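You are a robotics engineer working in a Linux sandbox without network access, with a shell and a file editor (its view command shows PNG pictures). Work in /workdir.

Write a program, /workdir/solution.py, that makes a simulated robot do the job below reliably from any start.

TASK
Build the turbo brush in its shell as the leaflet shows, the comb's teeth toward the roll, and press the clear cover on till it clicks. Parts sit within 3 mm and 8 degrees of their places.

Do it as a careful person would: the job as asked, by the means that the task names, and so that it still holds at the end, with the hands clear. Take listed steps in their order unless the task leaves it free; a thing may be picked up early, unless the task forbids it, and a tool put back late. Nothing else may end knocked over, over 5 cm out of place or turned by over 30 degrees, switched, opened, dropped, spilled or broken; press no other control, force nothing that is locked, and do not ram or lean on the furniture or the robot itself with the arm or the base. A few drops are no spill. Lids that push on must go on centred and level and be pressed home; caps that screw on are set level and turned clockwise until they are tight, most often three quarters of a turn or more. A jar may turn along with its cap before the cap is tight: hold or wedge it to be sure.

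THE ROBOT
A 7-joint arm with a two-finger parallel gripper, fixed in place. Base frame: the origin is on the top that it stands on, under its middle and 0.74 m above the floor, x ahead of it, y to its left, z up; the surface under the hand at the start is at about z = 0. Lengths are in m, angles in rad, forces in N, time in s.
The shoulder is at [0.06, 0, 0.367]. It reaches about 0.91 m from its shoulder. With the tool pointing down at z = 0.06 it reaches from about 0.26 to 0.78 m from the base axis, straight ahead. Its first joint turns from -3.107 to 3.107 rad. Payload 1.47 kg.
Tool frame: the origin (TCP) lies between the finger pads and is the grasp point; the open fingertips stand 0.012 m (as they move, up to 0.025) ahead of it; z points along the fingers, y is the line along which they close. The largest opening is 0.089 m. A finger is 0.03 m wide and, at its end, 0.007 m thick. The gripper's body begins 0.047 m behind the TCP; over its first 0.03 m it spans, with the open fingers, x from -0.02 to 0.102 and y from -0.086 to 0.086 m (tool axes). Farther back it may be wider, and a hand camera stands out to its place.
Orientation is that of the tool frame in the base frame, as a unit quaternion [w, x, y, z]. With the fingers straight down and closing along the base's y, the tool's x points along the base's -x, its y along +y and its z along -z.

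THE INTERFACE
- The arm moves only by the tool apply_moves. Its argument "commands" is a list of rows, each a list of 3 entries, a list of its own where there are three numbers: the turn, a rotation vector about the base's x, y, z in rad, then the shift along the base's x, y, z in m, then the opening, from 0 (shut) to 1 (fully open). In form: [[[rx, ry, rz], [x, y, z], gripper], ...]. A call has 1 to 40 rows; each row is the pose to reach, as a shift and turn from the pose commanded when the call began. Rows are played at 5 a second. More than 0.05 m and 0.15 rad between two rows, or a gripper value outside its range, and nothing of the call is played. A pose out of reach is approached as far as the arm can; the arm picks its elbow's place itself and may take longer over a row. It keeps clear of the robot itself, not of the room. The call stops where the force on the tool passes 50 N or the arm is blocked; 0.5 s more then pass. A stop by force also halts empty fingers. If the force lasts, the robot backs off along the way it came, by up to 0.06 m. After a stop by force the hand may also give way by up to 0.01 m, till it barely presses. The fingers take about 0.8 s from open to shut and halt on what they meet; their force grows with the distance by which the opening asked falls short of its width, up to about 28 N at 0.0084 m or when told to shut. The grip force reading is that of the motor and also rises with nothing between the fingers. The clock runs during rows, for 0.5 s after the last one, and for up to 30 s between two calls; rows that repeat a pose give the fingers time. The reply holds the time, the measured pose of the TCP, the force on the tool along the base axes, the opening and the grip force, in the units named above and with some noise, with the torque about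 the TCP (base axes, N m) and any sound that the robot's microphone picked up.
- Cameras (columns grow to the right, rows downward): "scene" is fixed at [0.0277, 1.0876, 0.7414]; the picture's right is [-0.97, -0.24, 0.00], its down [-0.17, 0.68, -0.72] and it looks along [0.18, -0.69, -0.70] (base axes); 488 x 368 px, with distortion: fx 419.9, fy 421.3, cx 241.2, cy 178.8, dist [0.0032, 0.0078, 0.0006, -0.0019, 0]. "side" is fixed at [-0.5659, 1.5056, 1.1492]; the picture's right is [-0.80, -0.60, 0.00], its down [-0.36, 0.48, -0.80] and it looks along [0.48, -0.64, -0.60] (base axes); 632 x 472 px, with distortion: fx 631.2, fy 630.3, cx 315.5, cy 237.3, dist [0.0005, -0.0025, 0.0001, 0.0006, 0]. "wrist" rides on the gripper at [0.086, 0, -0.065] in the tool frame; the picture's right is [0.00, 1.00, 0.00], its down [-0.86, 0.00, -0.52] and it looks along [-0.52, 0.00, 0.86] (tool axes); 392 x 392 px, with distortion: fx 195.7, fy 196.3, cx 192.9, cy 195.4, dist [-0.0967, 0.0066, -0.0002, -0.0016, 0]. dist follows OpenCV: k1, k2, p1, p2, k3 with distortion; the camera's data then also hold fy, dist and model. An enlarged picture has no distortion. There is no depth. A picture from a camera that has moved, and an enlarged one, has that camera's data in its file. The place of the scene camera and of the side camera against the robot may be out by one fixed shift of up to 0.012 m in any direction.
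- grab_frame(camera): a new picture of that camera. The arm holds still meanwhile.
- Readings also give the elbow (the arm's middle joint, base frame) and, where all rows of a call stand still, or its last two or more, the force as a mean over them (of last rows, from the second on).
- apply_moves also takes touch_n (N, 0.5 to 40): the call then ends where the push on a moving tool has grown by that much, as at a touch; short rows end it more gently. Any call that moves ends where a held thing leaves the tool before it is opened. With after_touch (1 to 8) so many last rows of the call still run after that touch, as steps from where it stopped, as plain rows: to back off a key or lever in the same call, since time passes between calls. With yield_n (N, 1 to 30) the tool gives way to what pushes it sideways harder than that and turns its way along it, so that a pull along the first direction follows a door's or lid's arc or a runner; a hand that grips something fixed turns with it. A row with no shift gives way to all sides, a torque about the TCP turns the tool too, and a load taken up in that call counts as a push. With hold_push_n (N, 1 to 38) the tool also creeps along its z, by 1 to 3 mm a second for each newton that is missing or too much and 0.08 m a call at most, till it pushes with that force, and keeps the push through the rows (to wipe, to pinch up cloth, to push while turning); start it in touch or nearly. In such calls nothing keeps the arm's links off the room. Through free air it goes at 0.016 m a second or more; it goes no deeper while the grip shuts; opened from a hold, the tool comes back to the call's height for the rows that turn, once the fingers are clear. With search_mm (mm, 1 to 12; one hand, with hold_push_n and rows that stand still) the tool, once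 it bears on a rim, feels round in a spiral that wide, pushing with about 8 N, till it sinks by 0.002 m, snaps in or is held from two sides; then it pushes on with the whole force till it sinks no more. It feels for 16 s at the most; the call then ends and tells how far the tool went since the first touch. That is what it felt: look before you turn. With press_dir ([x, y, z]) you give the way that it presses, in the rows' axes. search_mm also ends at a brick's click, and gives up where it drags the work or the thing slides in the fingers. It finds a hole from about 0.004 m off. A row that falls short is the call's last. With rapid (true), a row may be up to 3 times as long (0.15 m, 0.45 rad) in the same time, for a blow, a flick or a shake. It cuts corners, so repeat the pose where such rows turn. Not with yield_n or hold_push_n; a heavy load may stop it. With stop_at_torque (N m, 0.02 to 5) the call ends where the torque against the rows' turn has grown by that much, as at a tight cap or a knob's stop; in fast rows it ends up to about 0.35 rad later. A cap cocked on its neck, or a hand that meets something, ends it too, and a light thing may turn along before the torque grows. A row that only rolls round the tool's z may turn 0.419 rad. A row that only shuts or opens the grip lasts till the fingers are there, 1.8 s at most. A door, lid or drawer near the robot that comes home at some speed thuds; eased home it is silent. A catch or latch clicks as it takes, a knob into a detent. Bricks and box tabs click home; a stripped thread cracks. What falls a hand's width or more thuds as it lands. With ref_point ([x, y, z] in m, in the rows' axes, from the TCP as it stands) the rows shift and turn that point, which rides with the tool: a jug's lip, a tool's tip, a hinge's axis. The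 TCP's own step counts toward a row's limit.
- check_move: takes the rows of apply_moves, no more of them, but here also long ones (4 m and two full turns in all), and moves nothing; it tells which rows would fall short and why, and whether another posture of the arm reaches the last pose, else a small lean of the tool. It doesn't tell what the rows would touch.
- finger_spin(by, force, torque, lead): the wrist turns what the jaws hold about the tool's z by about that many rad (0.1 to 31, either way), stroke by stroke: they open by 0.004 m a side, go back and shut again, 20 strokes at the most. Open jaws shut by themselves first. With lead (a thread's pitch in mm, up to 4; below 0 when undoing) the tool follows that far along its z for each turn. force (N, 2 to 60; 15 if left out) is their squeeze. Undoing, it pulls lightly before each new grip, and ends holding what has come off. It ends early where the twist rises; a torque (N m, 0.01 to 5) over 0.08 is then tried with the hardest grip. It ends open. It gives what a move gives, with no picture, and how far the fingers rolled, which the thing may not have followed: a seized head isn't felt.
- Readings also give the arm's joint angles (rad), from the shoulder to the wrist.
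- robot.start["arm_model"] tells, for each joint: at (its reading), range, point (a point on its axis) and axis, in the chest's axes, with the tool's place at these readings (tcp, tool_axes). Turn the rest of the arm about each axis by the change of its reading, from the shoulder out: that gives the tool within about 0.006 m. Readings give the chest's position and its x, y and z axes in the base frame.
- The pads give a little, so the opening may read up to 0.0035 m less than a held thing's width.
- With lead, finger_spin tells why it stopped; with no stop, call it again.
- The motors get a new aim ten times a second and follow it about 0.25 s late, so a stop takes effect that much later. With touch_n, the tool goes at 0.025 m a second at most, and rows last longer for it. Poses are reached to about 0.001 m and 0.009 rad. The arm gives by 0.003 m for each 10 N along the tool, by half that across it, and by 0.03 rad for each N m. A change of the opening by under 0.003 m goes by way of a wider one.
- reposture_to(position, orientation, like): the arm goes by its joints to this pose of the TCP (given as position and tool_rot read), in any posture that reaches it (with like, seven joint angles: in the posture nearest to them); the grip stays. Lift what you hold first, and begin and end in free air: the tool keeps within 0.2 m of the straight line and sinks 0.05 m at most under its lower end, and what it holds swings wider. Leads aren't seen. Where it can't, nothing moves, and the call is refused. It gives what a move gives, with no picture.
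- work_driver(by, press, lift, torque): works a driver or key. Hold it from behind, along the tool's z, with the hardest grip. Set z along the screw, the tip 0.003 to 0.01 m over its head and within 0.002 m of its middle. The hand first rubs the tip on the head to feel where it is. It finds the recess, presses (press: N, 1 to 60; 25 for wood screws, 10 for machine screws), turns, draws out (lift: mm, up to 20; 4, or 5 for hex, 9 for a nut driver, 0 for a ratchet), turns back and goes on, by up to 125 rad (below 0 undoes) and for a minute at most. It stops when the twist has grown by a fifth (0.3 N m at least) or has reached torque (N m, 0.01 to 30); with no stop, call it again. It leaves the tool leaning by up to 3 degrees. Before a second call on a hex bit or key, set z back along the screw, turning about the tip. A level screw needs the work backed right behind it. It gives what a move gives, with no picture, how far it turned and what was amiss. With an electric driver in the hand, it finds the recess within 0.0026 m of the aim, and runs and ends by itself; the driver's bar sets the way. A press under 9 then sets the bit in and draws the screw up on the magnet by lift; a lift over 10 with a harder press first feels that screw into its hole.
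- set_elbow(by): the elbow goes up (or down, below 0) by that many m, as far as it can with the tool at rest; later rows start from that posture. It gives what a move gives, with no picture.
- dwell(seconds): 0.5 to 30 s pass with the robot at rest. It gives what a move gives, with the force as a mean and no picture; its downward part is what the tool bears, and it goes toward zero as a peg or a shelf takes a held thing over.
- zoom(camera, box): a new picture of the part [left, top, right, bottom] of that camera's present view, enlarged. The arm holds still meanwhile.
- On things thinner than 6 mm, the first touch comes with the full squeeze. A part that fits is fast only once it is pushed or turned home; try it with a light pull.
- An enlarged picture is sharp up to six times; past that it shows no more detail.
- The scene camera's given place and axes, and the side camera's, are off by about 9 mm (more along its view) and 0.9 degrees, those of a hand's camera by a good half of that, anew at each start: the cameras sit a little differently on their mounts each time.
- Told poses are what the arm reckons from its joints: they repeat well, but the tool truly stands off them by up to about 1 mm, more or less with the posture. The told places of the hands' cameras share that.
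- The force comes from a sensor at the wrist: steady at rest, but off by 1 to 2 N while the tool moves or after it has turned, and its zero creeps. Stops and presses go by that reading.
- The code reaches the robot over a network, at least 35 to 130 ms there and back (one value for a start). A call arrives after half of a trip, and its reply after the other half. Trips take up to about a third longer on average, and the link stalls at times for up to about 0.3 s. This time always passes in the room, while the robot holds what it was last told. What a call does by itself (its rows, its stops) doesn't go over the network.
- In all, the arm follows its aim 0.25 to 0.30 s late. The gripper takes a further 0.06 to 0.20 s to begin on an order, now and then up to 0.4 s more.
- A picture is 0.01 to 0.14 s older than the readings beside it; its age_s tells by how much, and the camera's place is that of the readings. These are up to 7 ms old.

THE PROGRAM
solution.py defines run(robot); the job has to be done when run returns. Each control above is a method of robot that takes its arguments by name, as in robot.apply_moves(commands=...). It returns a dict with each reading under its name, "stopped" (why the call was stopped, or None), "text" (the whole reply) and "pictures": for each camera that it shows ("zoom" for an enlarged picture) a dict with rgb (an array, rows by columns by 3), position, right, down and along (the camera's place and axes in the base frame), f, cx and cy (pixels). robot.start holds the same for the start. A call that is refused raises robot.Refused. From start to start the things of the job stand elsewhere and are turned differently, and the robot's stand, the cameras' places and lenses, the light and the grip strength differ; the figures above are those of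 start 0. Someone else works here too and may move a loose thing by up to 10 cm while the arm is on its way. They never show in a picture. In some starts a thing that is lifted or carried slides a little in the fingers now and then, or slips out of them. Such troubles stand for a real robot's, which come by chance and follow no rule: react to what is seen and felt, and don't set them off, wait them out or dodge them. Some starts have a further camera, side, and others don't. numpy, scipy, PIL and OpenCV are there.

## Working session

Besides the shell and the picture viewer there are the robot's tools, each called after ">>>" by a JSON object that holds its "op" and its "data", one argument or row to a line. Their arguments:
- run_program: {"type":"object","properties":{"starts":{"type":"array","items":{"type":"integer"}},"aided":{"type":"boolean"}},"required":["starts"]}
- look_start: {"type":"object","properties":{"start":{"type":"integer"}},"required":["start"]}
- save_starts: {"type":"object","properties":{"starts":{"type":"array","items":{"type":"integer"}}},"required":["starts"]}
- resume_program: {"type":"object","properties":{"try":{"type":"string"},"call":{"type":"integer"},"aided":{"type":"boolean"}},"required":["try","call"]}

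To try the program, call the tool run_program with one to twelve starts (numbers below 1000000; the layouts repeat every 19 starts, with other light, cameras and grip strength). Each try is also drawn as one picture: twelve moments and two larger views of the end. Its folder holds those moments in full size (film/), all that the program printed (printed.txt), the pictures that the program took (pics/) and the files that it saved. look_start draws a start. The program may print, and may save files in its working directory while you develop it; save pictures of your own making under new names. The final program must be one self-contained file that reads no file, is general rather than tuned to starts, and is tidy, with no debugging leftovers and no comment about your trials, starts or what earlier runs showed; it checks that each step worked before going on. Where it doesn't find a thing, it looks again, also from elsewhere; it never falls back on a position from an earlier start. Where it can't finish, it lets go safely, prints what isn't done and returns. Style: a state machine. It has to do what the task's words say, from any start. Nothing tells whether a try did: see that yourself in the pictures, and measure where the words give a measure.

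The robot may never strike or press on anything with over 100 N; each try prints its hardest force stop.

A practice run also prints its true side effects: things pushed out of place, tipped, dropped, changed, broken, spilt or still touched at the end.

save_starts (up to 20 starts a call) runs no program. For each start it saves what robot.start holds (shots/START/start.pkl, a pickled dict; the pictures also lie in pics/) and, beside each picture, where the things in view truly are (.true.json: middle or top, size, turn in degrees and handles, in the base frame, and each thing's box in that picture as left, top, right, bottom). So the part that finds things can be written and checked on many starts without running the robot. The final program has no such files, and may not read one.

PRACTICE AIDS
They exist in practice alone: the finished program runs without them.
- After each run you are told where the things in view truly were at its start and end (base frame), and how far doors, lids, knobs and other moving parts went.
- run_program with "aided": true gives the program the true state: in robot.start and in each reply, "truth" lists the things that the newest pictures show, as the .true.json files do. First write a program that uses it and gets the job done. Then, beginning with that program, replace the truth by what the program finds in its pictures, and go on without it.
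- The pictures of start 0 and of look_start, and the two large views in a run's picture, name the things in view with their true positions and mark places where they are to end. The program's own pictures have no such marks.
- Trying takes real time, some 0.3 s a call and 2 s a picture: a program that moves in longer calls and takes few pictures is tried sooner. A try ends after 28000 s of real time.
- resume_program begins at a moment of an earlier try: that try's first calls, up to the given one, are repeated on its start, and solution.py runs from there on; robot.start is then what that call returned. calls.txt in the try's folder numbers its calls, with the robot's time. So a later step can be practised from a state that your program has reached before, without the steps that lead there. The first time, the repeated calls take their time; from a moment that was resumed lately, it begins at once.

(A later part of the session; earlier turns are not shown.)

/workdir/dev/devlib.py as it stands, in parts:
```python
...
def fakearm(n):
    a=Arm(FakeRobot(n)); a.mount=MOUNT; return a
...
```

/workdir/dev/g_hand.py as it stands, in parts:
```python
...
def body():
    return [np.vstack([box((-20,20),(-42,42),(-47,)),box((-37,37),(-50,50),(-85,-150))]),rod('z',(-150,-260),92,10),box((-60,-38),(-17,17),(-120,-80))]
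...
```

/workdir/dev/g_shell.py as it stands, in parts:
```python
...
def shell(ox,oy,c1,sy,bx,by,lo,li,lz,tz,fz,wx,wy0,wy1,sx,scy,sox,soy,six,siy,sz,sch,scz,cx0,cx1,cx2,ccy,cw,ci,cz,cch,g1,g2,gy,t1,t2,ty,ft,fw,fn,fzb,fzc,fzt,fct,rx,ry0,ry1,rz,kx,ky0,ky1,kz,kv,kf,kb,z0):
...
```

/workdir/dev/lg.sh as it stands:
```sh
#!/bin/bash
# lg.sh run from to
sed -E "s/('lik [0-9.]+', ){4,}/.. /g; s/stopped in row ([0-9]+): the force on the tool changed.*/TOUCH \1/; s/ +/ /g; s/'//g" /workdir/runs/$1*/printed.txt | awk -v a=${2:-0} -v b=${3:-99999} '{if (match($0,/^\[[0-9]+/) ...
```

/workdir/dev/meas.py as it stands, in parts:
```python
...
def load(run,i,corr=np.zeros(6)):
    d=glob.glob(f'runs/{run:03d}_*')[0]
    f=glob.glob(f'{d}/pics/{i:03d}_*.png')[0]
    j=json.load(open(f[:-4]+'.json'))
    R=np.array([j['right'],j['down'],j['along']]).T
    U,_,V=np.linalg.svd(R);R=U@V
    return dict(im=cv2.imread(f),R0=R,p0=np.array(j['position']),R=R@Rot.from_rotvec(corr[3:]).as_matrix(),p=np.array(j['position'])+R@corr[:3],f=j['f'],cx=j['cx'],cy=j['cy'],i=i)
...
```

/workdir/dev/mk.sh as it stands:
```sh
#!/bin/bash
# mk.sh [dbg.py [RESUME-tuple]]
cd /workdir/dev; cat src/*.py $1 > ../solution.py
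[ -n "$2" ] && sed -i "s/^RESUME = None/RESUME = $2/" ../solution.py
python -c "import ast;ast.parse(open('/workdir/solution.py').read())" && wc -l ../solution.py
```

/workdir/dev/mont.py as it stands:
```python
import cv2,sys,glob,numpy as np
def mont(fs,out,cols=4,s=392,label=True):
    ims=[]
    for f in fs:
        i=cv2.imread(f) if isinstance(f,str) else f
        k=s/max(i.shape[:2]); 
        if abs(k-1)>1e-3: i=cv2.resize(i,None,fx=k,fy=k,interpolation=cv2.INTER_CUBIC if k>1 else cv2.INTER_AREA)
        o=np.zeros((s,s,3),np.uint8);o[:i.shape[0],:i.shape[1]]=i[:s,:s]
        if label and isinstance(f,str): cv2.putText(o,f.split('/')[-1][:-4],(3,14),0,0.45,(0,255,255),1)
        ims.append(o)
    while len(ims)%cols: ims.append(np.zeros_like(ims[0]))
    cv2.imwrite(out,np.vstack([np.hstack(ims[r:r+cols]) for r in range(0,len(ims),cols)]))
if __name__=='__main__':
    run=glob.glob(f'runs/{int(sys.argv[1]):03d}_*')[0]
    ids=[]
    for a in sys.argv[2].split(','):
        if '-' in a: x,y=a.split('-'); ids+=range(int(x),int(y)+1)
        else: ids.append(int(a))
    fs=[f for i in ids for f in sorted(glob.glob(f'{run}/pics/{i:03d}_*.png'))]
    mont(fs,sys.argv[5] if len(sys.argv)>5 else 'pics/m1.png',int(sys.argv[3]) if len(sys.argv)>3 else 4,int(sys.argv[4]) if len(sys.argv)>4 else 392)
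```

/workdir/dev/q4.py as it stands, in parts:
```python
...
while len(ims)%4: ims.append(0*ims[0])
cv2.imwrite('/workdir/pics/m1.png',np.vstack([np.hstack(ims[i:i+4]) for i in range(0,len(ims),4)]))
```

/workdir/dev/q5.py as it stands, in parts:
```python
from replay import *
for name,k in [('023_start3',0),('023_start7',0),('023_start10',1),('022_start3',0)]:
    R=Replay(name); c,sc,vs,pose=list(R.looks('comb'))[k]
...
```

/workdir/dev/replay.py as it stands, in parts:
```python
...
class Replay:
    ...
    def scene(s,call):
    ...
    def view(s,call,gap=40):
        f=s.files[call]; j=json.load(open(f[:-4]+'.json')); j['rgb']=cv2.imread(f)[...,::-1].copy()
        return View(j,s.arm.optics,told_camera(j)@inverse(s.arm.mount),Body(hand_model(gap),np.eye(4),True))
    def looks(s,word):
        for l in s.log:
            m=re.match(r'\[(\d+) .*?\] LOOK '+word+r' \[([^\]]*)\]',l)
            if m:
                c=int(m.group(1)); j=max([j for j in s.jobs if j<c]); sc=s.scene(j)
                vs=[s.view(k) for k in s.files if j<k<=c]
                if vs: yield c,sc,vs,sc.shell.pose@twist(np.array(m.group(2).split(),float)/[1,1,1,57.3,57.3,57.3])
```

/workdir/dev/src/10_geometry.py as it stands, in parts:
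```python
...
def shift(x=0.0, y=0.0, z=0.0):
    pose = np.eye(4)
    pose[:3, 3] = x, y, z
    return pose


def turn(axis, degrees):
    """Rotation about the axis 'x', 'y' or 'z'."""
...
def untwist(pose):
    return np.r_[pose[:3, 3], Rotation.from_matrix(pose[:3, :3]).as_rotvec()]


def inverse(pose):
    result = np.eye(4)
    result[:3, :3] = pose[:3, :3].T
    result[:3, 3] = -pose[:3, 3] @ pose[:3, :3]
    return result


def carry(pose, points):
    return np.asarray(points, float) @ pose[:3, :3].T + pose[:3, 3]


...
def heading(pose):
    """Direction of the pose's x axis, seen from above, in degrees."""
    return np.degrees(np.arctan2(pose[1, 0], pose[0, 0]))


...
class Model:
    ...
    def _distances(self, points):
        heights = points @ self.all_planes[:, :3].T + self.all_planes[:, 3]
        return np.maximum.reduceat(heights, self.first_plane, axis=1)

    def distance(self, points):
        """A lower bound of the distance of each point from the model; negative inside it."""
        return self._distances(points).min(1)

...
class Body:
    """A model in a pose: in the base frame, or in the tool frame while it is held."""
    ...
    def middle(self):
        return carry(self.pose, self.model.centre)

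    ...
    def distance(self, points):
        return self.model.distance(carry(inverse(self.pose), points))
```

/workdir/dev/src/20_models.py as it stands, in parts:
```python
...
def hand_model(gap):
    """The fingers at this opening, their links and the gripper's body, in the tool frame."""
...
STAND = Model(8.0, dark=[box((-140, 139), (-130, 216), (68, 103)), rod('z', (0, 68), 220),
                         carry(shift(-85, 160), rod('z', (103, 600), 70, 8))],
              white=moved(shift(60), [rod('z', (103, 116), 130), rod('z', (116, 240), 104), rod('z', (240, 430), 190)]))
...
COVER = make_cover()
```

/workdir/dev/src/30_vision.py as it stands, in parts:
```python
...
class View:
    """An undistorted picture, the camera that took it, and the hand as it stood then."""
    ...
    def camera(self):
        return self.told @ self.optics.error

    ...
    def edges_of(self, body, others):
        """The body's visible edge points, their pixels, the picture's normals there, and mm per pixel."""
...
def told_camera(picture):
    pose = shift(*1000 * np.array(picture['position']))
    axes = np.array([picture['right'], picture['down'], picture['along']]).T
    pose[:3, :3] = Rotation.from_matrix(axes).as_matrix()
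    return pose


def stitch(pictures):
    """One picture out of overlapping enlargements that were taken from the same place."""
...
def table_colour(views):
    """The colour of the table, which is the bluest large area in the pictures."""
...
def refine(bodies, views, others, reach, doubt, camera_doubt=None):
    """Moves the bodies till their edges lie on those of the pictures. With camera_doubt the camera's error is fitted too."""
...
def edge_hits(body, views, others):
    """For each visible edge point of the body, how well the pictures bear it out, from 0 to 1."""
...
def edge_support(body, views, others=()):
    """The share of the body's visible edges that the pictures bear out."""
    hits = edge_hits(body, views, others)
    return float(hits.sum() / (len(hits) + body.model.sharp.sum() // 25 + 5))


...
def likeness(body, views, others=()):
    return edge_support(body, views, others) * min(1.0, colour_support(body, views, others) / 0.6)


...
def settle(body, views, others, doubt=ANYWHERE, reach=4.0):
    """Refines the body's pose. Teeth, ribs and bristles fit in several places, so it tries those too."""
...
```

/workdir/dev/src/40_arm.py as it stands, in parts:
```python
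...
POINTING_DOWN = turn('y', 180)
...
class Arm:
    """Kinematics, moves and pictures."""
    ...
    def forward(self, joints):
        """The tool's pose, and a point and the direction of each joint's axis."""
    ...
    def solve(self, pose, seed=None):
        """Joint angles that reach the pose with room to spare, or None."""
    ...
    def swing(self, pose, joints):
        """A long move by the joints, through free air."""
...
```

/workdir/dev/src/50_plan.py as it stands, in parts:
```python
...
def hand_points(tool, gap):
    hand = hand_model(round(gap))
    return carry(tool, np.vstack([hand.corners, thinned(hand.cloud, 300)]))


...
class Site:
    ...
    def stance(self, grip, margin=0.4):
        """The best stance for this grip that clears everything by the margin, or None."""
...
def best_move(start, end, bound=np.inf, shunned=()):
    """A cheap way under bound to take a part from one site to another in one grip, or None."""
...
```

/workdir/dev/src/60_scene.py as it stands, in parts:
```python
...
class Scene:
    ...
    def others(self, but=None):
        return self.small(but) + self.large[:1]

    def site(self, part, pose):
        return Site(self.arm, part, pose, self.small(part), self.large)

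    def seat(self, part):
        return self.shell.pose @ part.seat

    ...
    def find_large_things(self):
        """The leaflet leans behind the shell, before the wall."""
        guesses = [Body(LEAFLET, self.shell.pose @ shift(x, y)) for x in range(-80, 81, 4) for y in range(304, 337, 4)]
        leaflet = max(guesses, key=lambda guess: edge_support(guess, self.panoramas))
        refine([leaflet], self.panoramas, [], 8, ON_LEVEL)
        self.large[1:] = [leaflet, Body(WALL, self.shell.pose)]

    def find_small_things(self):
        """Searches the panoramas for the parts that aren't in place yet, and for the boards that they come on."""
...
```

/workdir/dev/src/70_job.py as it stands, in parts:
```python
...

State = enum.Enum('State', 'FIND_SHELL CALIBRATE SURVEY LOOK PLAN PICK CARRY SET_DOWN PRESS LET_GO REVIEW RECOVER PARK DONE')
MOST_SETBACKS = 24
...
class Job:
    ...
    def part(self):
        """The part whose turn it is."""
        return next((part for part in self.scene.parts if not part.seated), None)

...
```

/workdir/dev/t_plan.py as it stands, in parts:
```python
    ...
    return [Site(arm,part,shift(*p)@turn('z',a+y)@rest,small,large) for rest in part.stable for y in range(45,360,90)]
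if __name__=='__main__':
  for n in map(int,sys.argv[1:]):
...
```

View /workdir/pics/m2.png

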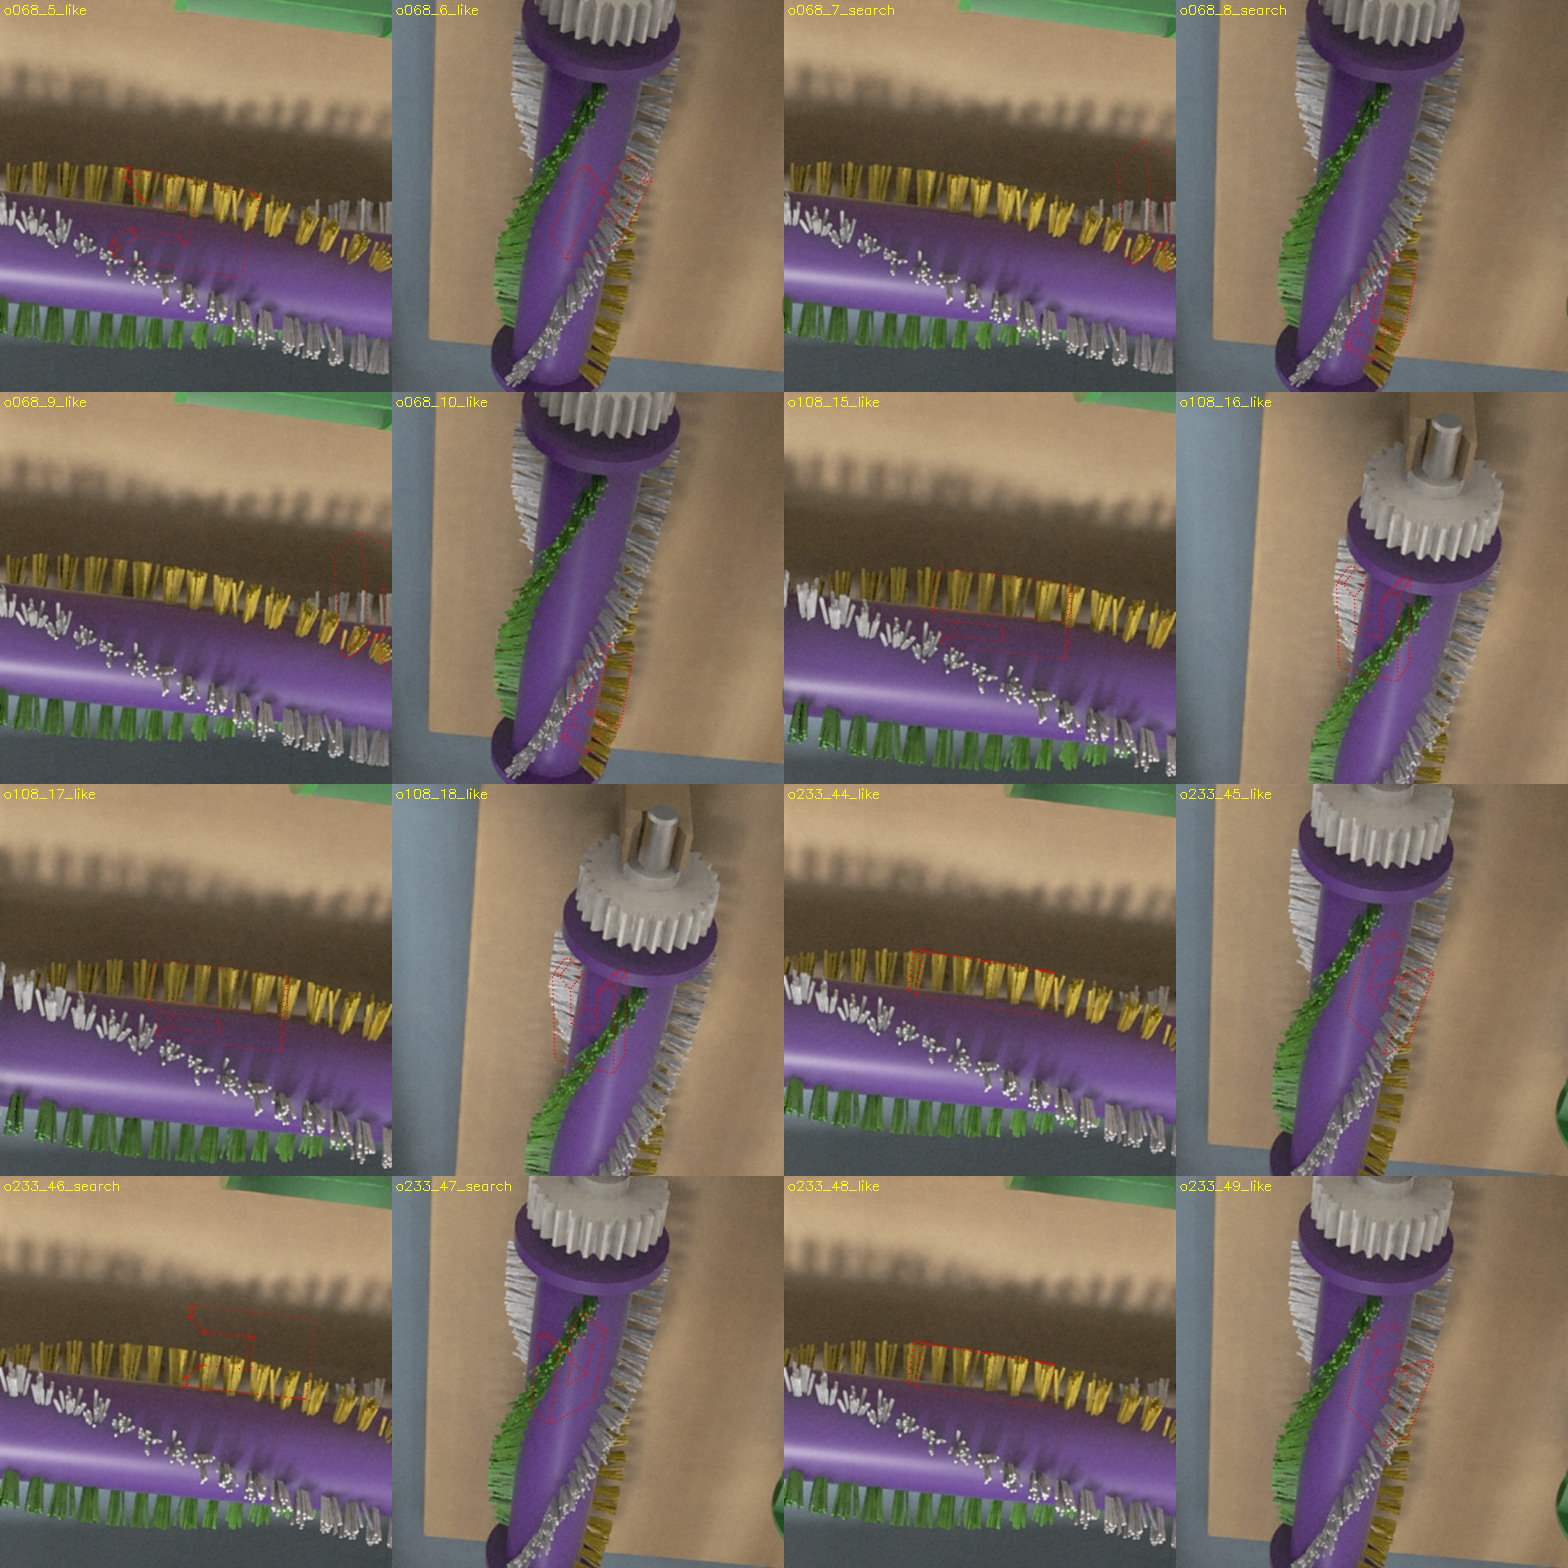

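```bash
cd /workdir/dev; export OMP_NUM_THREADS=1 OPENBLAS_NUM_THREADS=1; cat > c3.py <<'E'
from replay import *
TRUE={0:(258,495,-90),1:(532.5,167.5,-135),5:(258,-105,-90),9:(505,208,0),12:(258,-205,-90),17:(258,-105,-90),3:(555,208,0),7:(495,-258,180),10:(462,97,-135),14:(462,97,-135)}
def calib_data(name):
    R=Replay(name); c=[int(l[1:].split()[0]) for l in R.log if 'CALIBRATE' in l and 'shell [' in l][0]; f=[int(l[1:].split()[0]) for l in R.log if 'FIND_SHELL' in l][0]
    sc=R.scene(c); ks=[k for k in R.files if k<=f][-6:]; P=[]
    for k in ks:
        j=json.load(open(R.files[k][:-4]+'.json')); j['rgb']=cv2.imread(R.files[k])[...,::-1].copy(); P.append(j)
    p=stitch(P); ov=View(p,R.arm.optics,told_camera(p)@inverse(R.arm.mount),Body(hand_model(89),np.eye(4),True))
    return R,sc,[R.view(k,89) for k in R.files if f<k<=c],ov
def show(sc,o): return f'{sc.shell.pose[:2,3].round(1)} {heading(sc.shell.pose):.2f} err {(untwist(o.error)*[1,1,1,1e3,1e3,1e3]).round(1)}'
if __name__=='__main__':
  ims=[]
  for name in sys.argv[1:]:
    R,sc,vs,ov=calib_data(name); o=R.arm.optics
    print(name,TRUE[R.n%19],show(sc,o),[round(edge_support(sc.shell,[v],sc.large[:1]),2) for v in vs+[ov]])
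    print('   eyes',[ (v.camera[:3,3]-sc.shell.middle).round() for v in vs+[ov]])
    for i in range(4):
        refine([sc.shell],vs+[ov],sc.large[:1],[8,8,5,3][i],(8,8,.02,.02,.02,2),(4,4,10,1,1,1)); print('   ',show(sc,o),[round(edge_support(sc.shell,[v],sc.large[:1]),2) for v in vs+[ov]])
E
python c3.py 024_start12 024_start17 024_start5
```

```text
024_start12 (258, -205, -90) [ 258.9 -204.2] -89.08 err [  1.2   2.   -4.   -5.9   8.5 -18.7] [0.64, 0.67, 0.67, 0.66, 0.67, 0.69]
   eyes [array([-123.,  -71.,  303.]), array([ 83., -52., 212.]), array([ 70., 119., 303.]), array([ 47., -87., 212.]), array([-51., -86., 213.]), array([-72., -42., 434.])]
    [ 258.9 -204.2] -89.08 err [  1.2   2.   -4.   -5.9   8.5 -18.7] [0.64, 0.67, 0.67, 0.66, 0.67, 0.69]
    [ 258.9 -204.2] -89.08 err [  1.2   2.   -4.   -5.9   8.5 -18.7] [0.64, 0.67, 0.67, 0.66, 0.67, 0.69]
    [ 258.9 -204.2] -89.08 err [  1.3   2.   -4.   -5.9   8.5 -18.7] [0.64, 0.67, 0.67, 0.66, 0.67, 0.69]
    [ 258.9 -204.2] -89.08 err [  1.3   2.   -4.   -5.9   8.5 -18.6] [0.64, 0.67, 0.67, 0.66, 0.67, 0.69]
024_start17 (258, -105, -90) [ 257.9 -105.4] -90.80 err [-0.7 -5.6 -6.4  2.4 -9.5 12.3] [0.65, 0.62, 0.67, 0.68, 0.66, 0.69]
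   eyes [array([  84., -123.,  300.]), array([ 89., 146., 170.]), array([-105., -193.,  245.]), array([171.,   6., 170.]), array([-131.,  -77.,  170.]), array([ 38.,  32., 433.])]
    [ 257.9 -105.4] -90.80 err [-0.7 -5.6 -6.3  2.4 -9.4 12.2] [0.65, 0.62, 0.67, 0.68, 0.66, 0.69]
    [ 257.9 -105.4] -90.79 err [-0.7 -5.6 -6.3  2.4 -9.3 12.2] [0.65, 0.62, 0.67, 0.68, 0.66, 0.69]
    [ 257.9 -105.4] -90.79 err [-0.7 -5.6 -6.3  2.4 -9.3 12.2] [0.65, 0.62, 0.67, 0.68, 0.66, 0.69]
    [ 257.9 -105.4] -90.78 err [-0.7 -5.6 -6.3  2.4 -9.2 12.1] [0.65, 0.62, 0.67, 0.68, 0.66, 0.69]
024_start5 (258, -105, -90) [ 257.  -105.2] -90.08 err [ -0.4   0.3   7.    5.8 -11.7   0.3] [0.69, 0.7, 0.68, 0.67, 0.66, 0.7]
   eyes [array([  66., -111.,  294.]), array([ -1.,  99., 202.]), array([134.,   5., 294.]), array([-82., -40., 203.]), array([-82., -40., 203.]), array([ -66., -143.,  424.])]
    [ 257.  -105.2] -90.08 err [ -0.4   0.3   7.    5.8 -11.6   0.2] [0.69, 0.7, 0.68, 0.67, 0.66, 0.7]
    [ 256.9 -105.2] -90.08 err [ -0.4   0.3   7.    5.8 -11.6   0.2] [0.69, 0.7, 0.68, 0.67, 0.66, 0.7]
    [ 256.9 -105.2] -90.08 err [ -0.4   0.3   7.    5.8 -11.6   0.2] [0.69, 0.7, 0.68, 0.67, 0.66, 0.7]
    [ 256.9 -105.2] -90.08 err [ -0.4   0.3   7.    5.8 -11.6   0.2] [0.69, 0.7, 0.68, 0.67, 0.66, 0.7]
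```

```bash
cd /workdir/dev; export OMP_NUM_THREADS=1 OPENBLAS_NUM_THREADS=1; cat > c4.py <<'E'
from c3 import *
for name in sys.argv[1:]:
    R,sc,vs,ov=calib_data(name); o=R.arm.optics
    z=pickle.load(open(f'{R.d}/job{R.jobs[1]}.pkl','rb')); pans=[View(dict(rgb=rgb,f=focal,cx=middle[0],cy=middle[1],position=told[:3,3]/1e3,right=told[:3,0],down=told[:3,1],along=told[:3,2]),o,tool,Body(hand_model(89),np.eye(4),True)) for told,focal,middle,rgb,tool in pickle.load(open(z['pans'],'rb'))]
    print(name,TRUE[R.n%19],show(sc,o),[round(edge_support(sc.shell,[v],sc.large[:1]),2) for v in pans])
    for reach in (8,3): refine([sc.shell],vs+[ov]+pans,sc.large[:1],reach,(8,8,.02,.02,.02,2),(4,4,10,1,1,1))
    print('   ',show(sc,o),[round(edge_support(sc.shell,[v],sc.large[:1]),2) for v in vs+[ov]+pans])
    if name[-2:] in('12','17'):
        sc.panoramas=pans; o.table=table_colour(pans); sc.find_large_things(); sc.find_small_things(); print('   ',[(q.name[-5:],(inverse(sc.shell.pose)@q.body.pose)[:3,3].round().tolist(),round(likeness(q.body,pans,sc.others(q)),2)) for q in sc.parts if q.body])
E
python c4.py 024_start12 024_start17 024_start5 024_start0 024_start1 024_start9 023_start3 023_start10
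```

```text
024_start12 (258, -205, -90) [ 258.9 -204.2] -89.08 err [  1.2   2.   -4.   -5.9   8.5 -18.7] [0.4, 0.42, 0.48, 0.37]
    [ 259. -204.] -89.83 err [ 2.   3.  -4.6 -3.6  2.4 -7. ] [0.58, 0.65, 0.65, 0.63, 0.61, 0.64, 0.59, 0.54, 0.57, 0.61]
    [('block', [-69.0, -129.0, -1.0], 0.68), ('block', [213.0, 28.0, -1.0], 0.66), ('comb', [254.0, -31.0, 6.0], 0.74), (' roll', [-253.0, -47.0, 32.0], 0.62), ('gear', [-275.0, 129.0, 33.0], 0.73), ('rbine', [-244.0, 34.0, 32.0], 0.66), (' neck', [-277.0, 214.0, 22.0], 0.67), ('cover', [221.0, 121.0, -2.0], 0.53)]
024_start17 (258, -105, -90) [ 257.9 -105.4] -90.80 err [-0.7 -5.6 -6.4  2.4 -9.5 12.3] [0.38, 0.49, 0.47, 0.3]
    [ 257.7 -105.8] -90.23 err [-2.6 -5.1 -6.3  4.  -0.2  6.5] [0.65, 0.6, 0.55, 0.64, 0.63, 0.68, 0.59, 0.62, 0.58, 0.62]
    [('block', [140.0, -6.0, 1.0], 0.77), ('block', [122.0, 55.0, 1.0], 0.75), ('comb', [258.0, -105.0, 9.0], 0.67), (' roll', [-211.0, -50.0, 34.0], 0.72), ('gear', [-258.0, 120.0, 34.0], 0.73), ('rbine', [-213.0, 30.0, 33.0], 0.7), (' neck', [-363.0, 179.0, 20.0], 0.67), ('cover', [267.0, 66.0, -0.0], 0.53)]
024_start5 (258, -105, -90) [ 257.  -105.2] -90.08 err [ -0.4   0.3   7.    5.8 -11.7   0.3] [0.53, 0.62, 0.66, 0.49]
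    [ 257.  -105.4] -89.96 err [ -0.6  -0.3   7.3   3.8 -10.3  -1.5] [0.68, 0.68, 0.65, 0.66, 0.65, 0.69, 0.6, 0.7, 0.66, 0.65]
024_start0 (258, 495, -90) [257.6 494.8] -90.09 err [-0.6  2.3  2.  12.3 -7.8  9.9] [0.62, 0.6, 0.67, 0.55]
    [257.6 495. ] -90.01 err [-0.9  1.6  2.  10.1 -6.5  9.3] [0.68, 0.7, 0.68, 0.7, 0.7, 0.68, 0.65, 0.65, 0.71, 0.67]
024_start1 (258, -205, -90) [ 258.9 -204.2] -89.08 err [  1.2   2.   -4.   -5.9   8.5 -18.7] [0.4, 0.42, 0.48, 0.37]
    [ 259. -204.] -89.83 err [ 2.   3.  -4.6 -3.6  2.4 -7. ] [0.58, 0.65, 0.65, 0.63, 0.61, 0.64, 0.59, 0.54, 0.57, 0.61]
024_start9 (505, 208, 0) [504.9 208. ] 0.07 err [ 1.  -2.4  7.5 10.9 -4.4 -9.4] [0.69, 0.71, 0.68, 0.68]
    [504.9 207.9] 0.02 err [ 1.1 -2.4  7.5 11.1 -5.  -8.6] [0.7, 0.69, 0.69, 0.67, 0.71, 0.67, 0.72, 0.71, 0.68, 0.71]
023_start3 (555, 208, 0) [555.3 208.7] -0.02 err [ 6.  -2.7 21.2 -9.  -2.8  0.9] [0.52, 0.64, 0.58, 0.67]
    [555.3 208.8] -0.01 err [ 5.6 -2.4 20.9 -8.4 -1.7  1.8] [0.65, 0.66, 0.62, 0.64, 0.66, 0.68, 0.65, 0.65, 0.62, 0.66]
023_start10 (462, 97, -135) [461.8  97. ] -135.18 err [ 1.  -1.2  3.3 -7.6 -5.   7.3] [0.57, 0.69, 0.67, 0.5]
    [461.7  96.9] -134.97 err [ 0.9 -1.3  3.5 -8.1 -3.9  3.6] [0.69, 0.66, 0.68, 0.72, 0.69, 0.7, 0.64, 0.69, 0.66, 0.67]
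```

```bash
cd /workdir/dev; export OMP_NUM_THREADS=1 OPENBLAS_NUM_THREADS=1; W=150 ./lg.sh 024_start5 60 400 | grep -E "PLAN" | grep cost | cut -c1-120 | head -11; cat > p3.py <<'E'
from replay import *
R=Replay('024_start5')
for j in R.jobs[2:5]+R.jobs[8:11]:
    sc=R.scene(j); part=[p for p in sc.parts if not p.seated][0]
    a,b=sc.site(part,part.body.pose),sc.site(part,sc.seat(part)); m=best_move(a,b)
    if not m: continue
    st=b.stance(m.grip)
    for nm,pose,q in ('hover',st.loaded.hover,st.loaded.joints),('seat',st.tool,R.arm.solve(st.tool)):
        print(j,nm,pose[:3,3].round(),'z',pose[:3,2].round(2),'x',pose[:3,0].round(2),'q',q.round(2),'stand',sc.large[0].distance(hand_points(pose,16)).min().round())
print(R.arm.low,R.arm.high); print(R.arm.forward(q)[1])
E
python p3.py
```

```text
[68 t95 r194] PLAN earing block cost 2.7 w 16 seat True grip [-7.84 0. 44.4 ] lean 15 15 -> PICK
[105 t163 r280] PLAN earing block cost 2.7 w 16 seat True grip [-7.84 0. 44.4 ] lean 15 15 -> PICK
[141 t224 r366] PLAN earing block cost 2.7 w 16 seat True grip [-7.84 0. 44.4 ] lean 15 15 -> PICK
[177 t288 r444] PLAN earing block cost 2.7 w 16 seat True grip [-7.84 0. 44.4 ] lean 15 15 -> PICK
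[213 t348 r520] PLAN earing block cost 2.7 w 16 seat True grip [-7.84 0. 44.4 ] lean 15 15 -> PICK
[249 t408 r589] PLAN earing block cost 2.7 w 16 seat True grip [-7.84 0. 44.4 ] lean 15 15 -> PICK
[285 t470 r670] PLAN earing block cost 2.7 w 16 seat True grip [-7.84 0. 44.4 ] lean 15 15 -> PICK
[321 t533 r745] PLAN earing block cost 2.7 w 16 seat True grip [-7.84 0. 44.4 ] lean 15 15 -> PICK
[359 t607 r809] PLAN earing block cost 1.0 w 16 seat True grip [-0.6 -0. 42.46] lean 15 15 -> PICK
[393 t656 r867] PLAN comb cost 2.1 w 3 seat True grip [39.04 0. 46.04] lean 20 20 -> PICK
99 hover [211. -30. 129.] z [-0.    0.26 -0.97] x [0.   0.97 0.26] q [-0.65  0.07 -0.06  2.78 -2.72 -0.5   0.47] stand 9.0
99 seat [211. -30.  58.] z [-0.    0.26 -0.97] x [0.   0.97 0.26] q [-0.85  0.37 -0.01  2.81 -2.33 -0.24 -0.1 ] stand 22.0
135 hover [211. -30. 129.] z [-0.    0.26 -0.97] x [0.   0.97 0.26] q [-0.65  0.07 -0.06  2.78 -2.72 -0.5   0.47] stand 9.0
135 seat [211. -30.  58.] z [-0.    0.26 -0.97] x [0.   0.97 0.26] q [-0.85  0.37 -0.01  2.81 -2.33 -0.24 -0.1 ] stand 22.0
171 hover [211. -30. 129.] z [-0.    0.26 -0.97] x [0.   0.97 0.26] q [-0.65  0.07 -0.06  2.78 -2.72 -0.5   0.47] stand 9.0
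171 seat [211. -30.  58.] z [-0.    0.26 -0.97] x [0.   0.97 0.26] q [-0.85  0.37 -0.01  2.81 -2.33 -0.24 -0.1 ] stand 22.0
315 hover [211. -30. 129.] z [-0.    0.26 -0.97] x [0.   0.97 0.26] q [-0.65  0.07 -0.06  2.78 -2.72 -0.5   0.47] stand 9.0
315 seat [211. -30.  58.] z [-0.    0.26 -0.97] x [0.   0.97 0.26] q [-0.85  0.37 -0.01  2.81 -2.33 -0.24 -0.1 ] stand 22.0
344 hover [213. -38. 131.] z [-0.5   0.   -0.86] x [ 0.86 -0.   -0.5 ] q [-0.16 -0.16  0.01  2.89 -0.09  0.94 -0.08] stand 48.0
344 seat [213. -38.  60.] z [-0.5   0.   -0.86] x [ 0.86 -0.   -0.5 ] q [-0.16  0.19 -0.01  2.86 -0.14  0.62 -0.03] stand 48.0
353 hover [ 211. -172.  127.] z [-0.    0.26 -0.97] x [-0.   -0.97 -0.26] q [-0.93 -0.19 -0.01  2.91  0.25  0.65  0.41] stand 47.0
353 seat [ 211. -172.   56.] z [-0.    0.26 -0.97] x [-0.   -0.97 -0.26] q [-0.88  0.17  0.    2.87  0.51  0.34  0.2 ] stand 32.0
[-3.05 -2.02 -3.05 -0.05 -3.05 -1.66 -3.05] [3.05 2.06 3.05 3.16 3.05 3.11 3.05]
[[  59.9    -0.1   367.1 ]
 [  59.9    -0.1   367.1 ]
 [  92.29  -39.29  655.72]
 [ 125.46  -79.02  646.6 ]
 [ 196.66 -163.82  313.32]
 [ 196.66 -163.82  313.32]
 [ 211.29 -210.7   200.27]]
```

```bash
cd /workdir/dev; cat > pr1.py <<'E'

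import pickle
def run(robot):
    arm=Arm(robot); sc=Scene(arm); rng=np.random.default_rng(1); out=[]
    home=shift(330,0,230)@POINTING_DOWN@turn('z',180); arm.swing(home,arm.solve(home))
    while len(out)<260:
        b=rng.uniform(-100,100); r=rng.uniform(170,300)
        pose=shift(*carry(turn('z',b),(r,0,rng.uniform(40,200))))@turn('z',rng.uniform(0,360))@turn('y',rng.uniform(0,40))@turn('z',rng.uniform(0,360))@POINTING_DOWN
        q=arm.solve(pose)
        if q is None: continue
        d=sc.large[0].distance(hand_points(pose,16)).min()
        if not -5<d<45: continue
        row=[Rotation.from_matrix(pose[:3,:3]@arm.aim[:3,:3].T).as_rotvec().tolist(),((pose[:3,3]-arm.aim[:3,3])/1000).tolist(),0.2]
        try: t=robot.check_move(commands=[row])
        except robot.Refused as e: t={'text':'REFUSED '+str(e)}
        out.append((pose,q,d,{k:v for k,v in t.items() if k!='pictures'}))
    pickle.dump(out,open('probe.pkl','wb'))
E
./mk.sh pr1.py
```

```text
1563 ../solution.py
```

>>> {"op": "run_program", "data": {
  "starts": [5],
  "aided": true
}}

```text
start 5: the program ran to its end; ended at 26 s after 263 calls; force stops 0; side effects: none; picture: runs/025_start5/film.png
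truly, at the start (base frame, m): red comb middle [0.142, -0.337, 0.024], turned -120.0 degrees; bearing block middle [0.238, -0.252, 0.013], turned 14.0 degrees; bearing block middle [0.311, -0.26, 0.013], turned 24.0 degrees; small brush roll middle [0.2, 0.112, 0.034], turned -81.0 degrees; green turbine middle [0.279, 0.126, 0.034], turned -81.0 degrees; orange gear middle [0.361, 0.183, 0.034], turned -81.0 degrees; hose neck middle [0.465, 0.187, 0.019], turned 121.0 degrees; clear turbo brush cover middle [0.319, -0.4, 0.029], turned 90.0 degrees; comb board middle [0.116, -0.322, 0.011], turned -120.0 degrees; turbo brush shell middle [0.258, -0.105, 0.026], turned -90.0 degrees; white cone deck middle [0.382, -0.56, 0.01], turned -90.0 degrees; turbo brush leaflet middle [0.586, -0.105, 0.133], turned -90.0 degrees; orange dust skirt middle [0.242, -0.62, 0.014], turned -90.0 degrees
truly, at the end (base frame, m): red comb middle [0.142, -0.337, 0.024], turned -120.0 degrees; bearing block middle [0.238, -0.252, 0.013], turned 14.0 degrees; bearing block middle [0.311, -0.26, 0.013], turned 24.0 degrees; small brush roll middle [0.2, 0.112, 0.034], turned -81.0 degrees; green turbine middle [0.279, 0.126, 0.034], turned -81.0 degrees; orange gear middle [0.361, 0.183, 0.034], turned -81.0 degrees; hose neck middle [0.465, 0.187, 0.019], turned 121.0 degrees; clear turbo brush cover middle [0.319, -0.4, 0.029], turned 90.0 degrees; turbo brush shell middle [0.258, -0.105, 0.026], turned -90.0 degrees; axle board middle [0.293, 0.127, 0.019], turned -81.0 degrees; turbo brush leaflet middle [0.586, -0.105, 0.133], turned -90.0 degrees; comb board middle [0.116, -0.322, 0.011], turned -120.0 degrees
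```

```bash
cd /workdir/dev; export OMP_NUM_THREADS=1; cat > p4.py <<'E'
from devlib import *
import re,collections
D=pickle.load(open('/workdir/runs/025_start5/probe.pkl','rb'))
C=collections.defaultdict(list)
for pose,q,d,t in D: C[re.sub(r'-?[\d.]+','#',t['text'])].append(round(d))
for k,v in sorted(C.items(),key=lambda kv:-len(kv[1]))[:9]: print(len(v),np.percentile(v,[0,10,50,90,100]),k[:420],'\n')
print(D[0][3].keys())
E
python p4.py
```

```text
148 [-3.   9.  26.  40.3 45. ] every row is in reach 

39 [-3.  0. 19. 31. 44.] would fall short: row # (row #: joint #, # at its end (# is at the shoulder); short by # m and # rad; another posture of the arm reaches the last pose) 

22 [-3.  -0.9 22.5 40.  43. ] would fall short: row # (row #: the arm would meet the robot's body; short by # m and # rad; another posture of the arm reaches the last pose) 

19 [-5.  -2.2  6.  17.6 23. ] would fall short: row # (row #: the arm would meet the robot's body; short by # m and # rad; no clear posture reaches the last pose from here; it does with the tool turned by [#, #, #] rad about the base axes) 

13 [-2.   1.2  7.  17.4 21. ] would fall short: row # (row #: joint #, # at its end (# is at the shoulder); short by # m and # rad; no clear posture reaches the last pose from here; it does with the tool turned by [#, #, #] rad about the base axes) 

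8 [-3.  -0.9 19.  40.6 42. ] would fall short: row # (row #: joint # at its end (# is at the shoulder); short by # m and # rad; another posture of the arm reaches the last pose) 

7 [-3.  -1.2  2.   6.4  7. ] would fall short: row # (row #: the arm would meet the robot's body; short by # m and # rad; no clear posture reaches the last pose from here) 

2 [17. 17. 17. 17. 17.] would fall short: row # (row #: joint # at its end (# is at the shoulder); short by # m and # rad; no clear posture reaches the last pose from here; it does with the tool turned by [#, #, #] rad about the base axes) 

2 [-2.  -0.4  6.  12.4 14. ] would fall short: row # (row #: joint # at its end (# is at the shoulder); short by # m and # rad; no clear posture reaches the last pose from here) 

dict_keys(['stopped', 'text', 'every row is in reach', 'truth'])
```

```bash
cd /workdir/dev; export OMP_NUM_THREADS=1; cat > p4.py <<'E'
from devlib import *
D=pickle.load(open('/workdir/runs/025_start5/probe.pkl','rb')); arm=fakearm(5); H=hand_model(16)
rows=[]
for pose,q,d,t in D:
    bad='no clear posture' in t['text']
    dd=np.array([STAND._distances(carry(pose,np.vstack([s,(s[:,None]+s[None]).reshape(-1,3)/2]))).min(0) for s in H.solids])
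    i,j=np.unravel_index(dd.argmin(),dd.shape); k=dd[i,j]
    P=arm.forward(q)[1]; w=[np.hypot(p[0]-60,p[1]) for p in (carry(pose,(0,0,-100)),carry(pose,(0,0,-160)),P[5])]
    rows.append((i,j,round(k),bad,np.round(w),round(P[5][2]),round(q[3],2)))
import collections
G=collections.defaultdict(list)
for r in rows: G[(max(r[0],7),r[1])].append(r)
for g,v in sorted(G.items()): print(g,'BAD',sorted(r[2] for r in v if r[3]),'OK',sorted(r[2] for r in v if not r[3])[:9])
E
python p4.py
```

```text
(7, np.int64(0)) BAD [-2, 0, 1, 2, 2, 4, 5, 6, 6, 7, 8, 12, 12, 13, 13, 13, 14, 15, 16, 17, 17, 17, 21, 23] OK [-3, -3, -3, -2, -1, 0, 3, 3, 5]
(7, np.int64(5)) BAD [8] OK [0, 16, 31, 31, 33]
(np.int64(8), np.int64(0)) BAD [-3, -2, 12] OK [13, 13, 18, 19, 20, 24, 24, 35]
(np.int64(8), np.int64(2)) BAD [] OK [24]
(np.int64(8), np.int64(5)) BAD [-5, -1, 3, 10] OK [1, 3, 11, 12, 17, 17, 18, 19, 21]
(np.int64(9), np.int64(0)) BAD [] OK [2, 5, 36, 38, 40, 45]
(np.int64(9), np.int64(2)) BAD [] OK [12, 20, 26]
(np.int64(9), np.int64(5)) BAD [] OK [10, 22, 24, 26, 30, 32]
(np.int64(10), np.int64(0)) BAD [-3, -2, 1] OK [-3, -1, 0, 0, 1, 13, 13, 17, 19]
(np.int64(10), np.int64(2)) BAD [] OK [1, 5, 19, 20, 20, 38]
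(np.int64(10), np.int64(3)) BAD [] OK [31]
(np.int64(10), np.int64(4)) BAD [-2] OK []
(np.int64(10), np.int64(5)) BAD [] OK [-3, -2, -1, 14, 18, 23, 26, 26, 27]
(np.int64(11), np.int64(5)) BAD [] OK [11]
(np.int64(12), np.int64(2)) BAD [2, 4] OK [21, 22, 30]
(np.int64(12), np.int64(5)) BAD [-2, -2, 6, 7, 18] OK [-2, -1, -1, 1, 3, 5, 8, 14, 16]
```

```bash
cd /workdir/dev; export OMP_NUM_THREADS=1 OPENBLAS_NUM_THREADS=1; cat > q6.py <<'E'
from replay import *
ims=[]
for name,k in [('024_start12',0),('024_start5',0),('023_start7',1)]:
    R=Replay(name); c,sc,vs,pose=list(R.looks('cover'))[k]; sc.parts[-1].body=None; others=sc.others()
    b=settle(Body(COVER,pose),vs,others)
    for v in vs[:2]:
        k=1.35; im=cv2.resize((255*(v.image[...,::-1]/255)**.8).astype(np.uint8),None,fx=k,fy=k,interpolation=cv2.INTER_CUBIC)
        for (u,w),h in zip((v.edges_of(b,others)[1]+.5)*k-.5,edge_hits(b,[v],others)): cv2.circle(im,(int(u*16),int(w*16)),16,(0,255,0) if h>0.4 else (0,0,255),-1,cv2.LINE_AA,4)
        ims.append(im)
cv2.imwrite('/workdir/pics/m1.png',np.vstack([np.hstack(ims[0::2]),np.hstack(ims[1::2])]))
E
python q6.py
```

```text
Traceback (most recent call last):
  File "/workdir/dev/q6.py", line 10, in <module>
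    cv2.imwrite('/workdir/pics/m1.png',np.vstack([np.hstack(ims[0::2]),np.hstack(ims[1::2])]))
                                       ~~~~~~~~~^^^^^^^^^^^^^^^^^^^^^^^^^^^^^^^^^^^^^^^^^^^^^
ValueError: all the input array dimensions except for the concatenation axis must match exactly, but along dimension 1, the array at index 0 has size 1587 and the array at index 1 has size 1058
```

View /workdir/pics/m1.png

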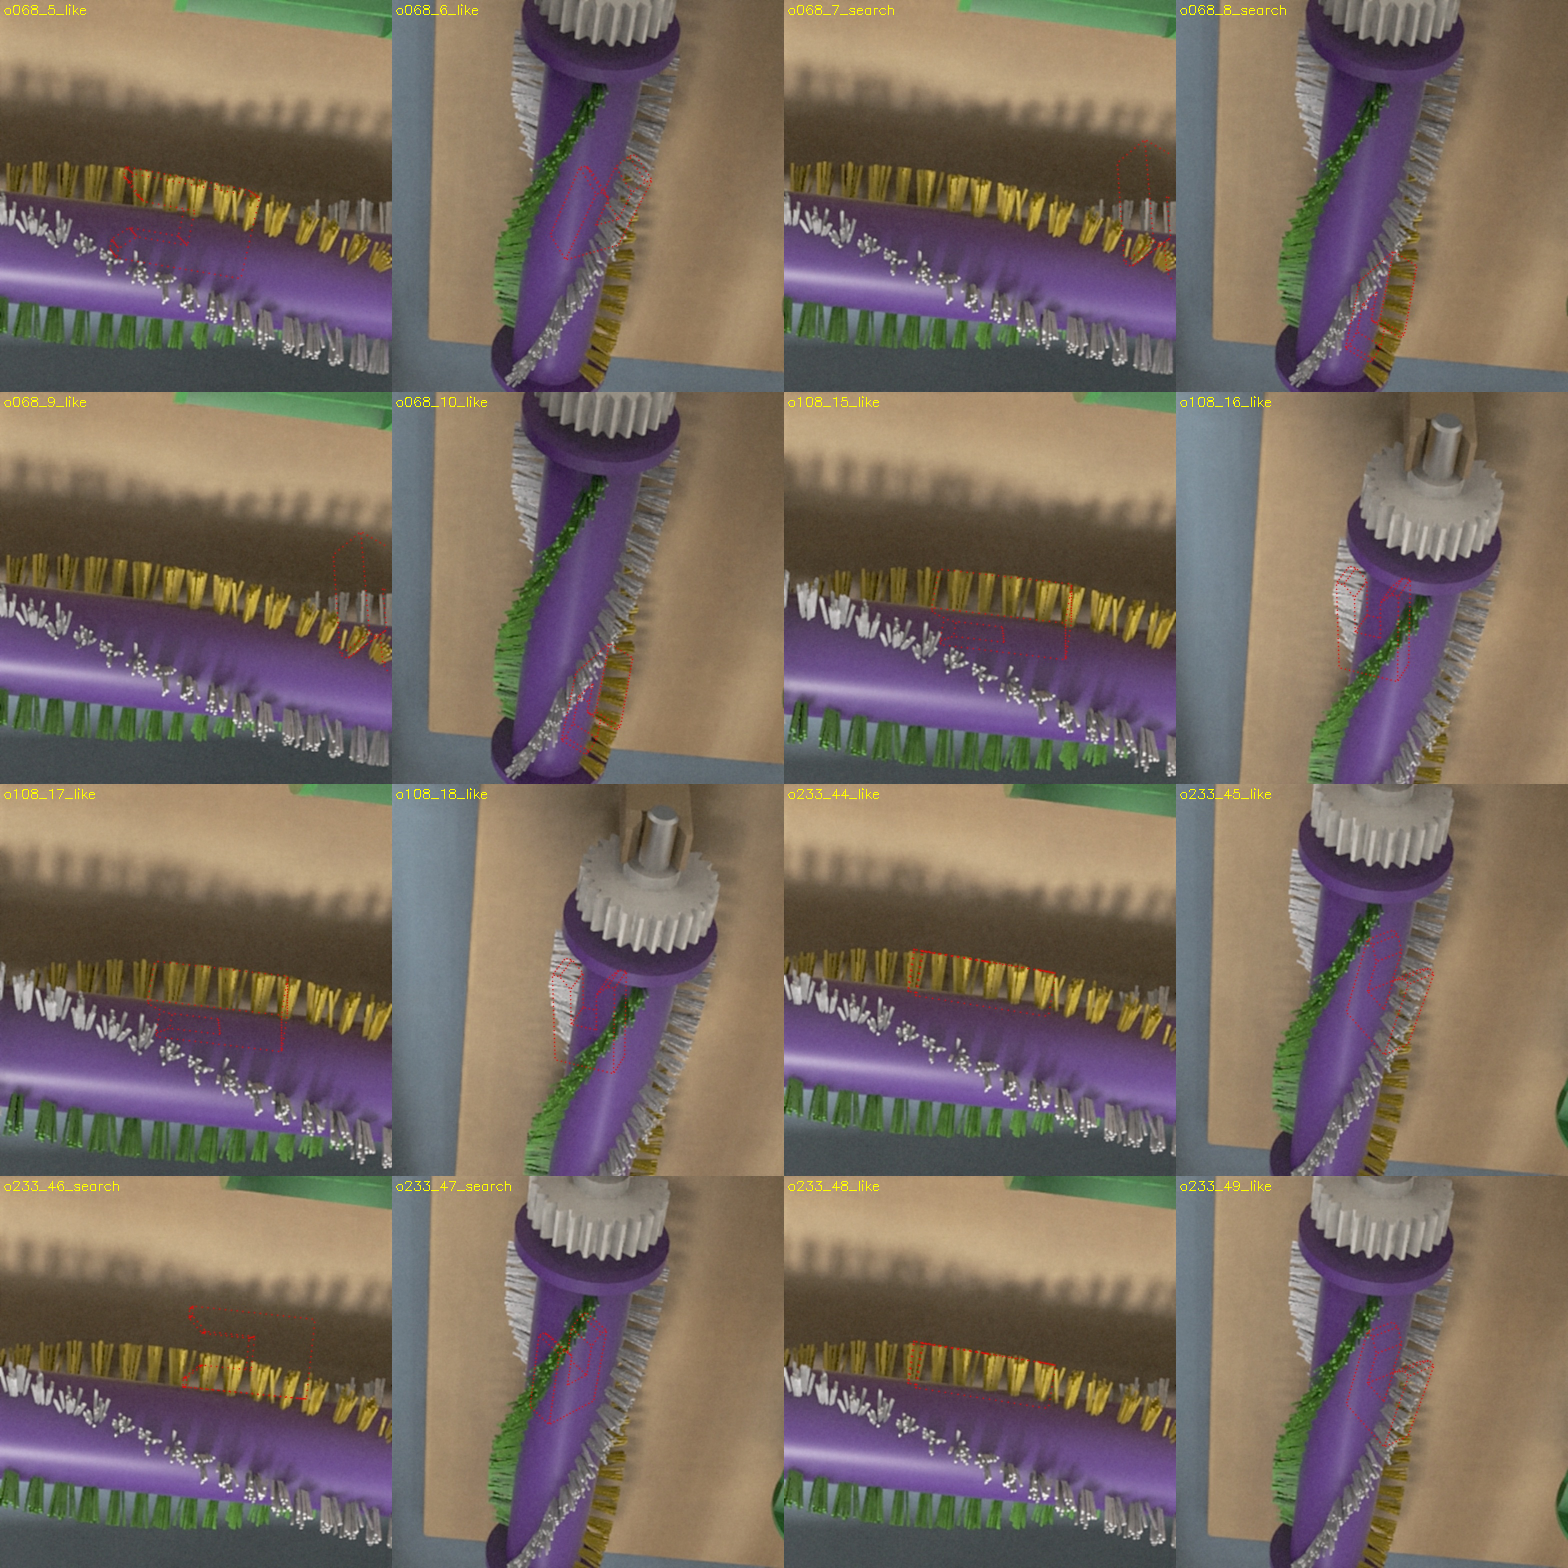

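```bash
cd /workdir/dev; export OMP_NUM_THREADS=1 OPENBLAS_NUM_THREADS=1; sed -i 's/^cv2.imwrite.*/cv2.imwrite("\/workdir\/pics\/m1.png",np.vstack([np.hstack(ims[0:2]),np.hstack(ims[-2:])]))/; s/k=1.35/k=1.6/' q6.py; python q6.py && echo ok
```

```text
ok
```

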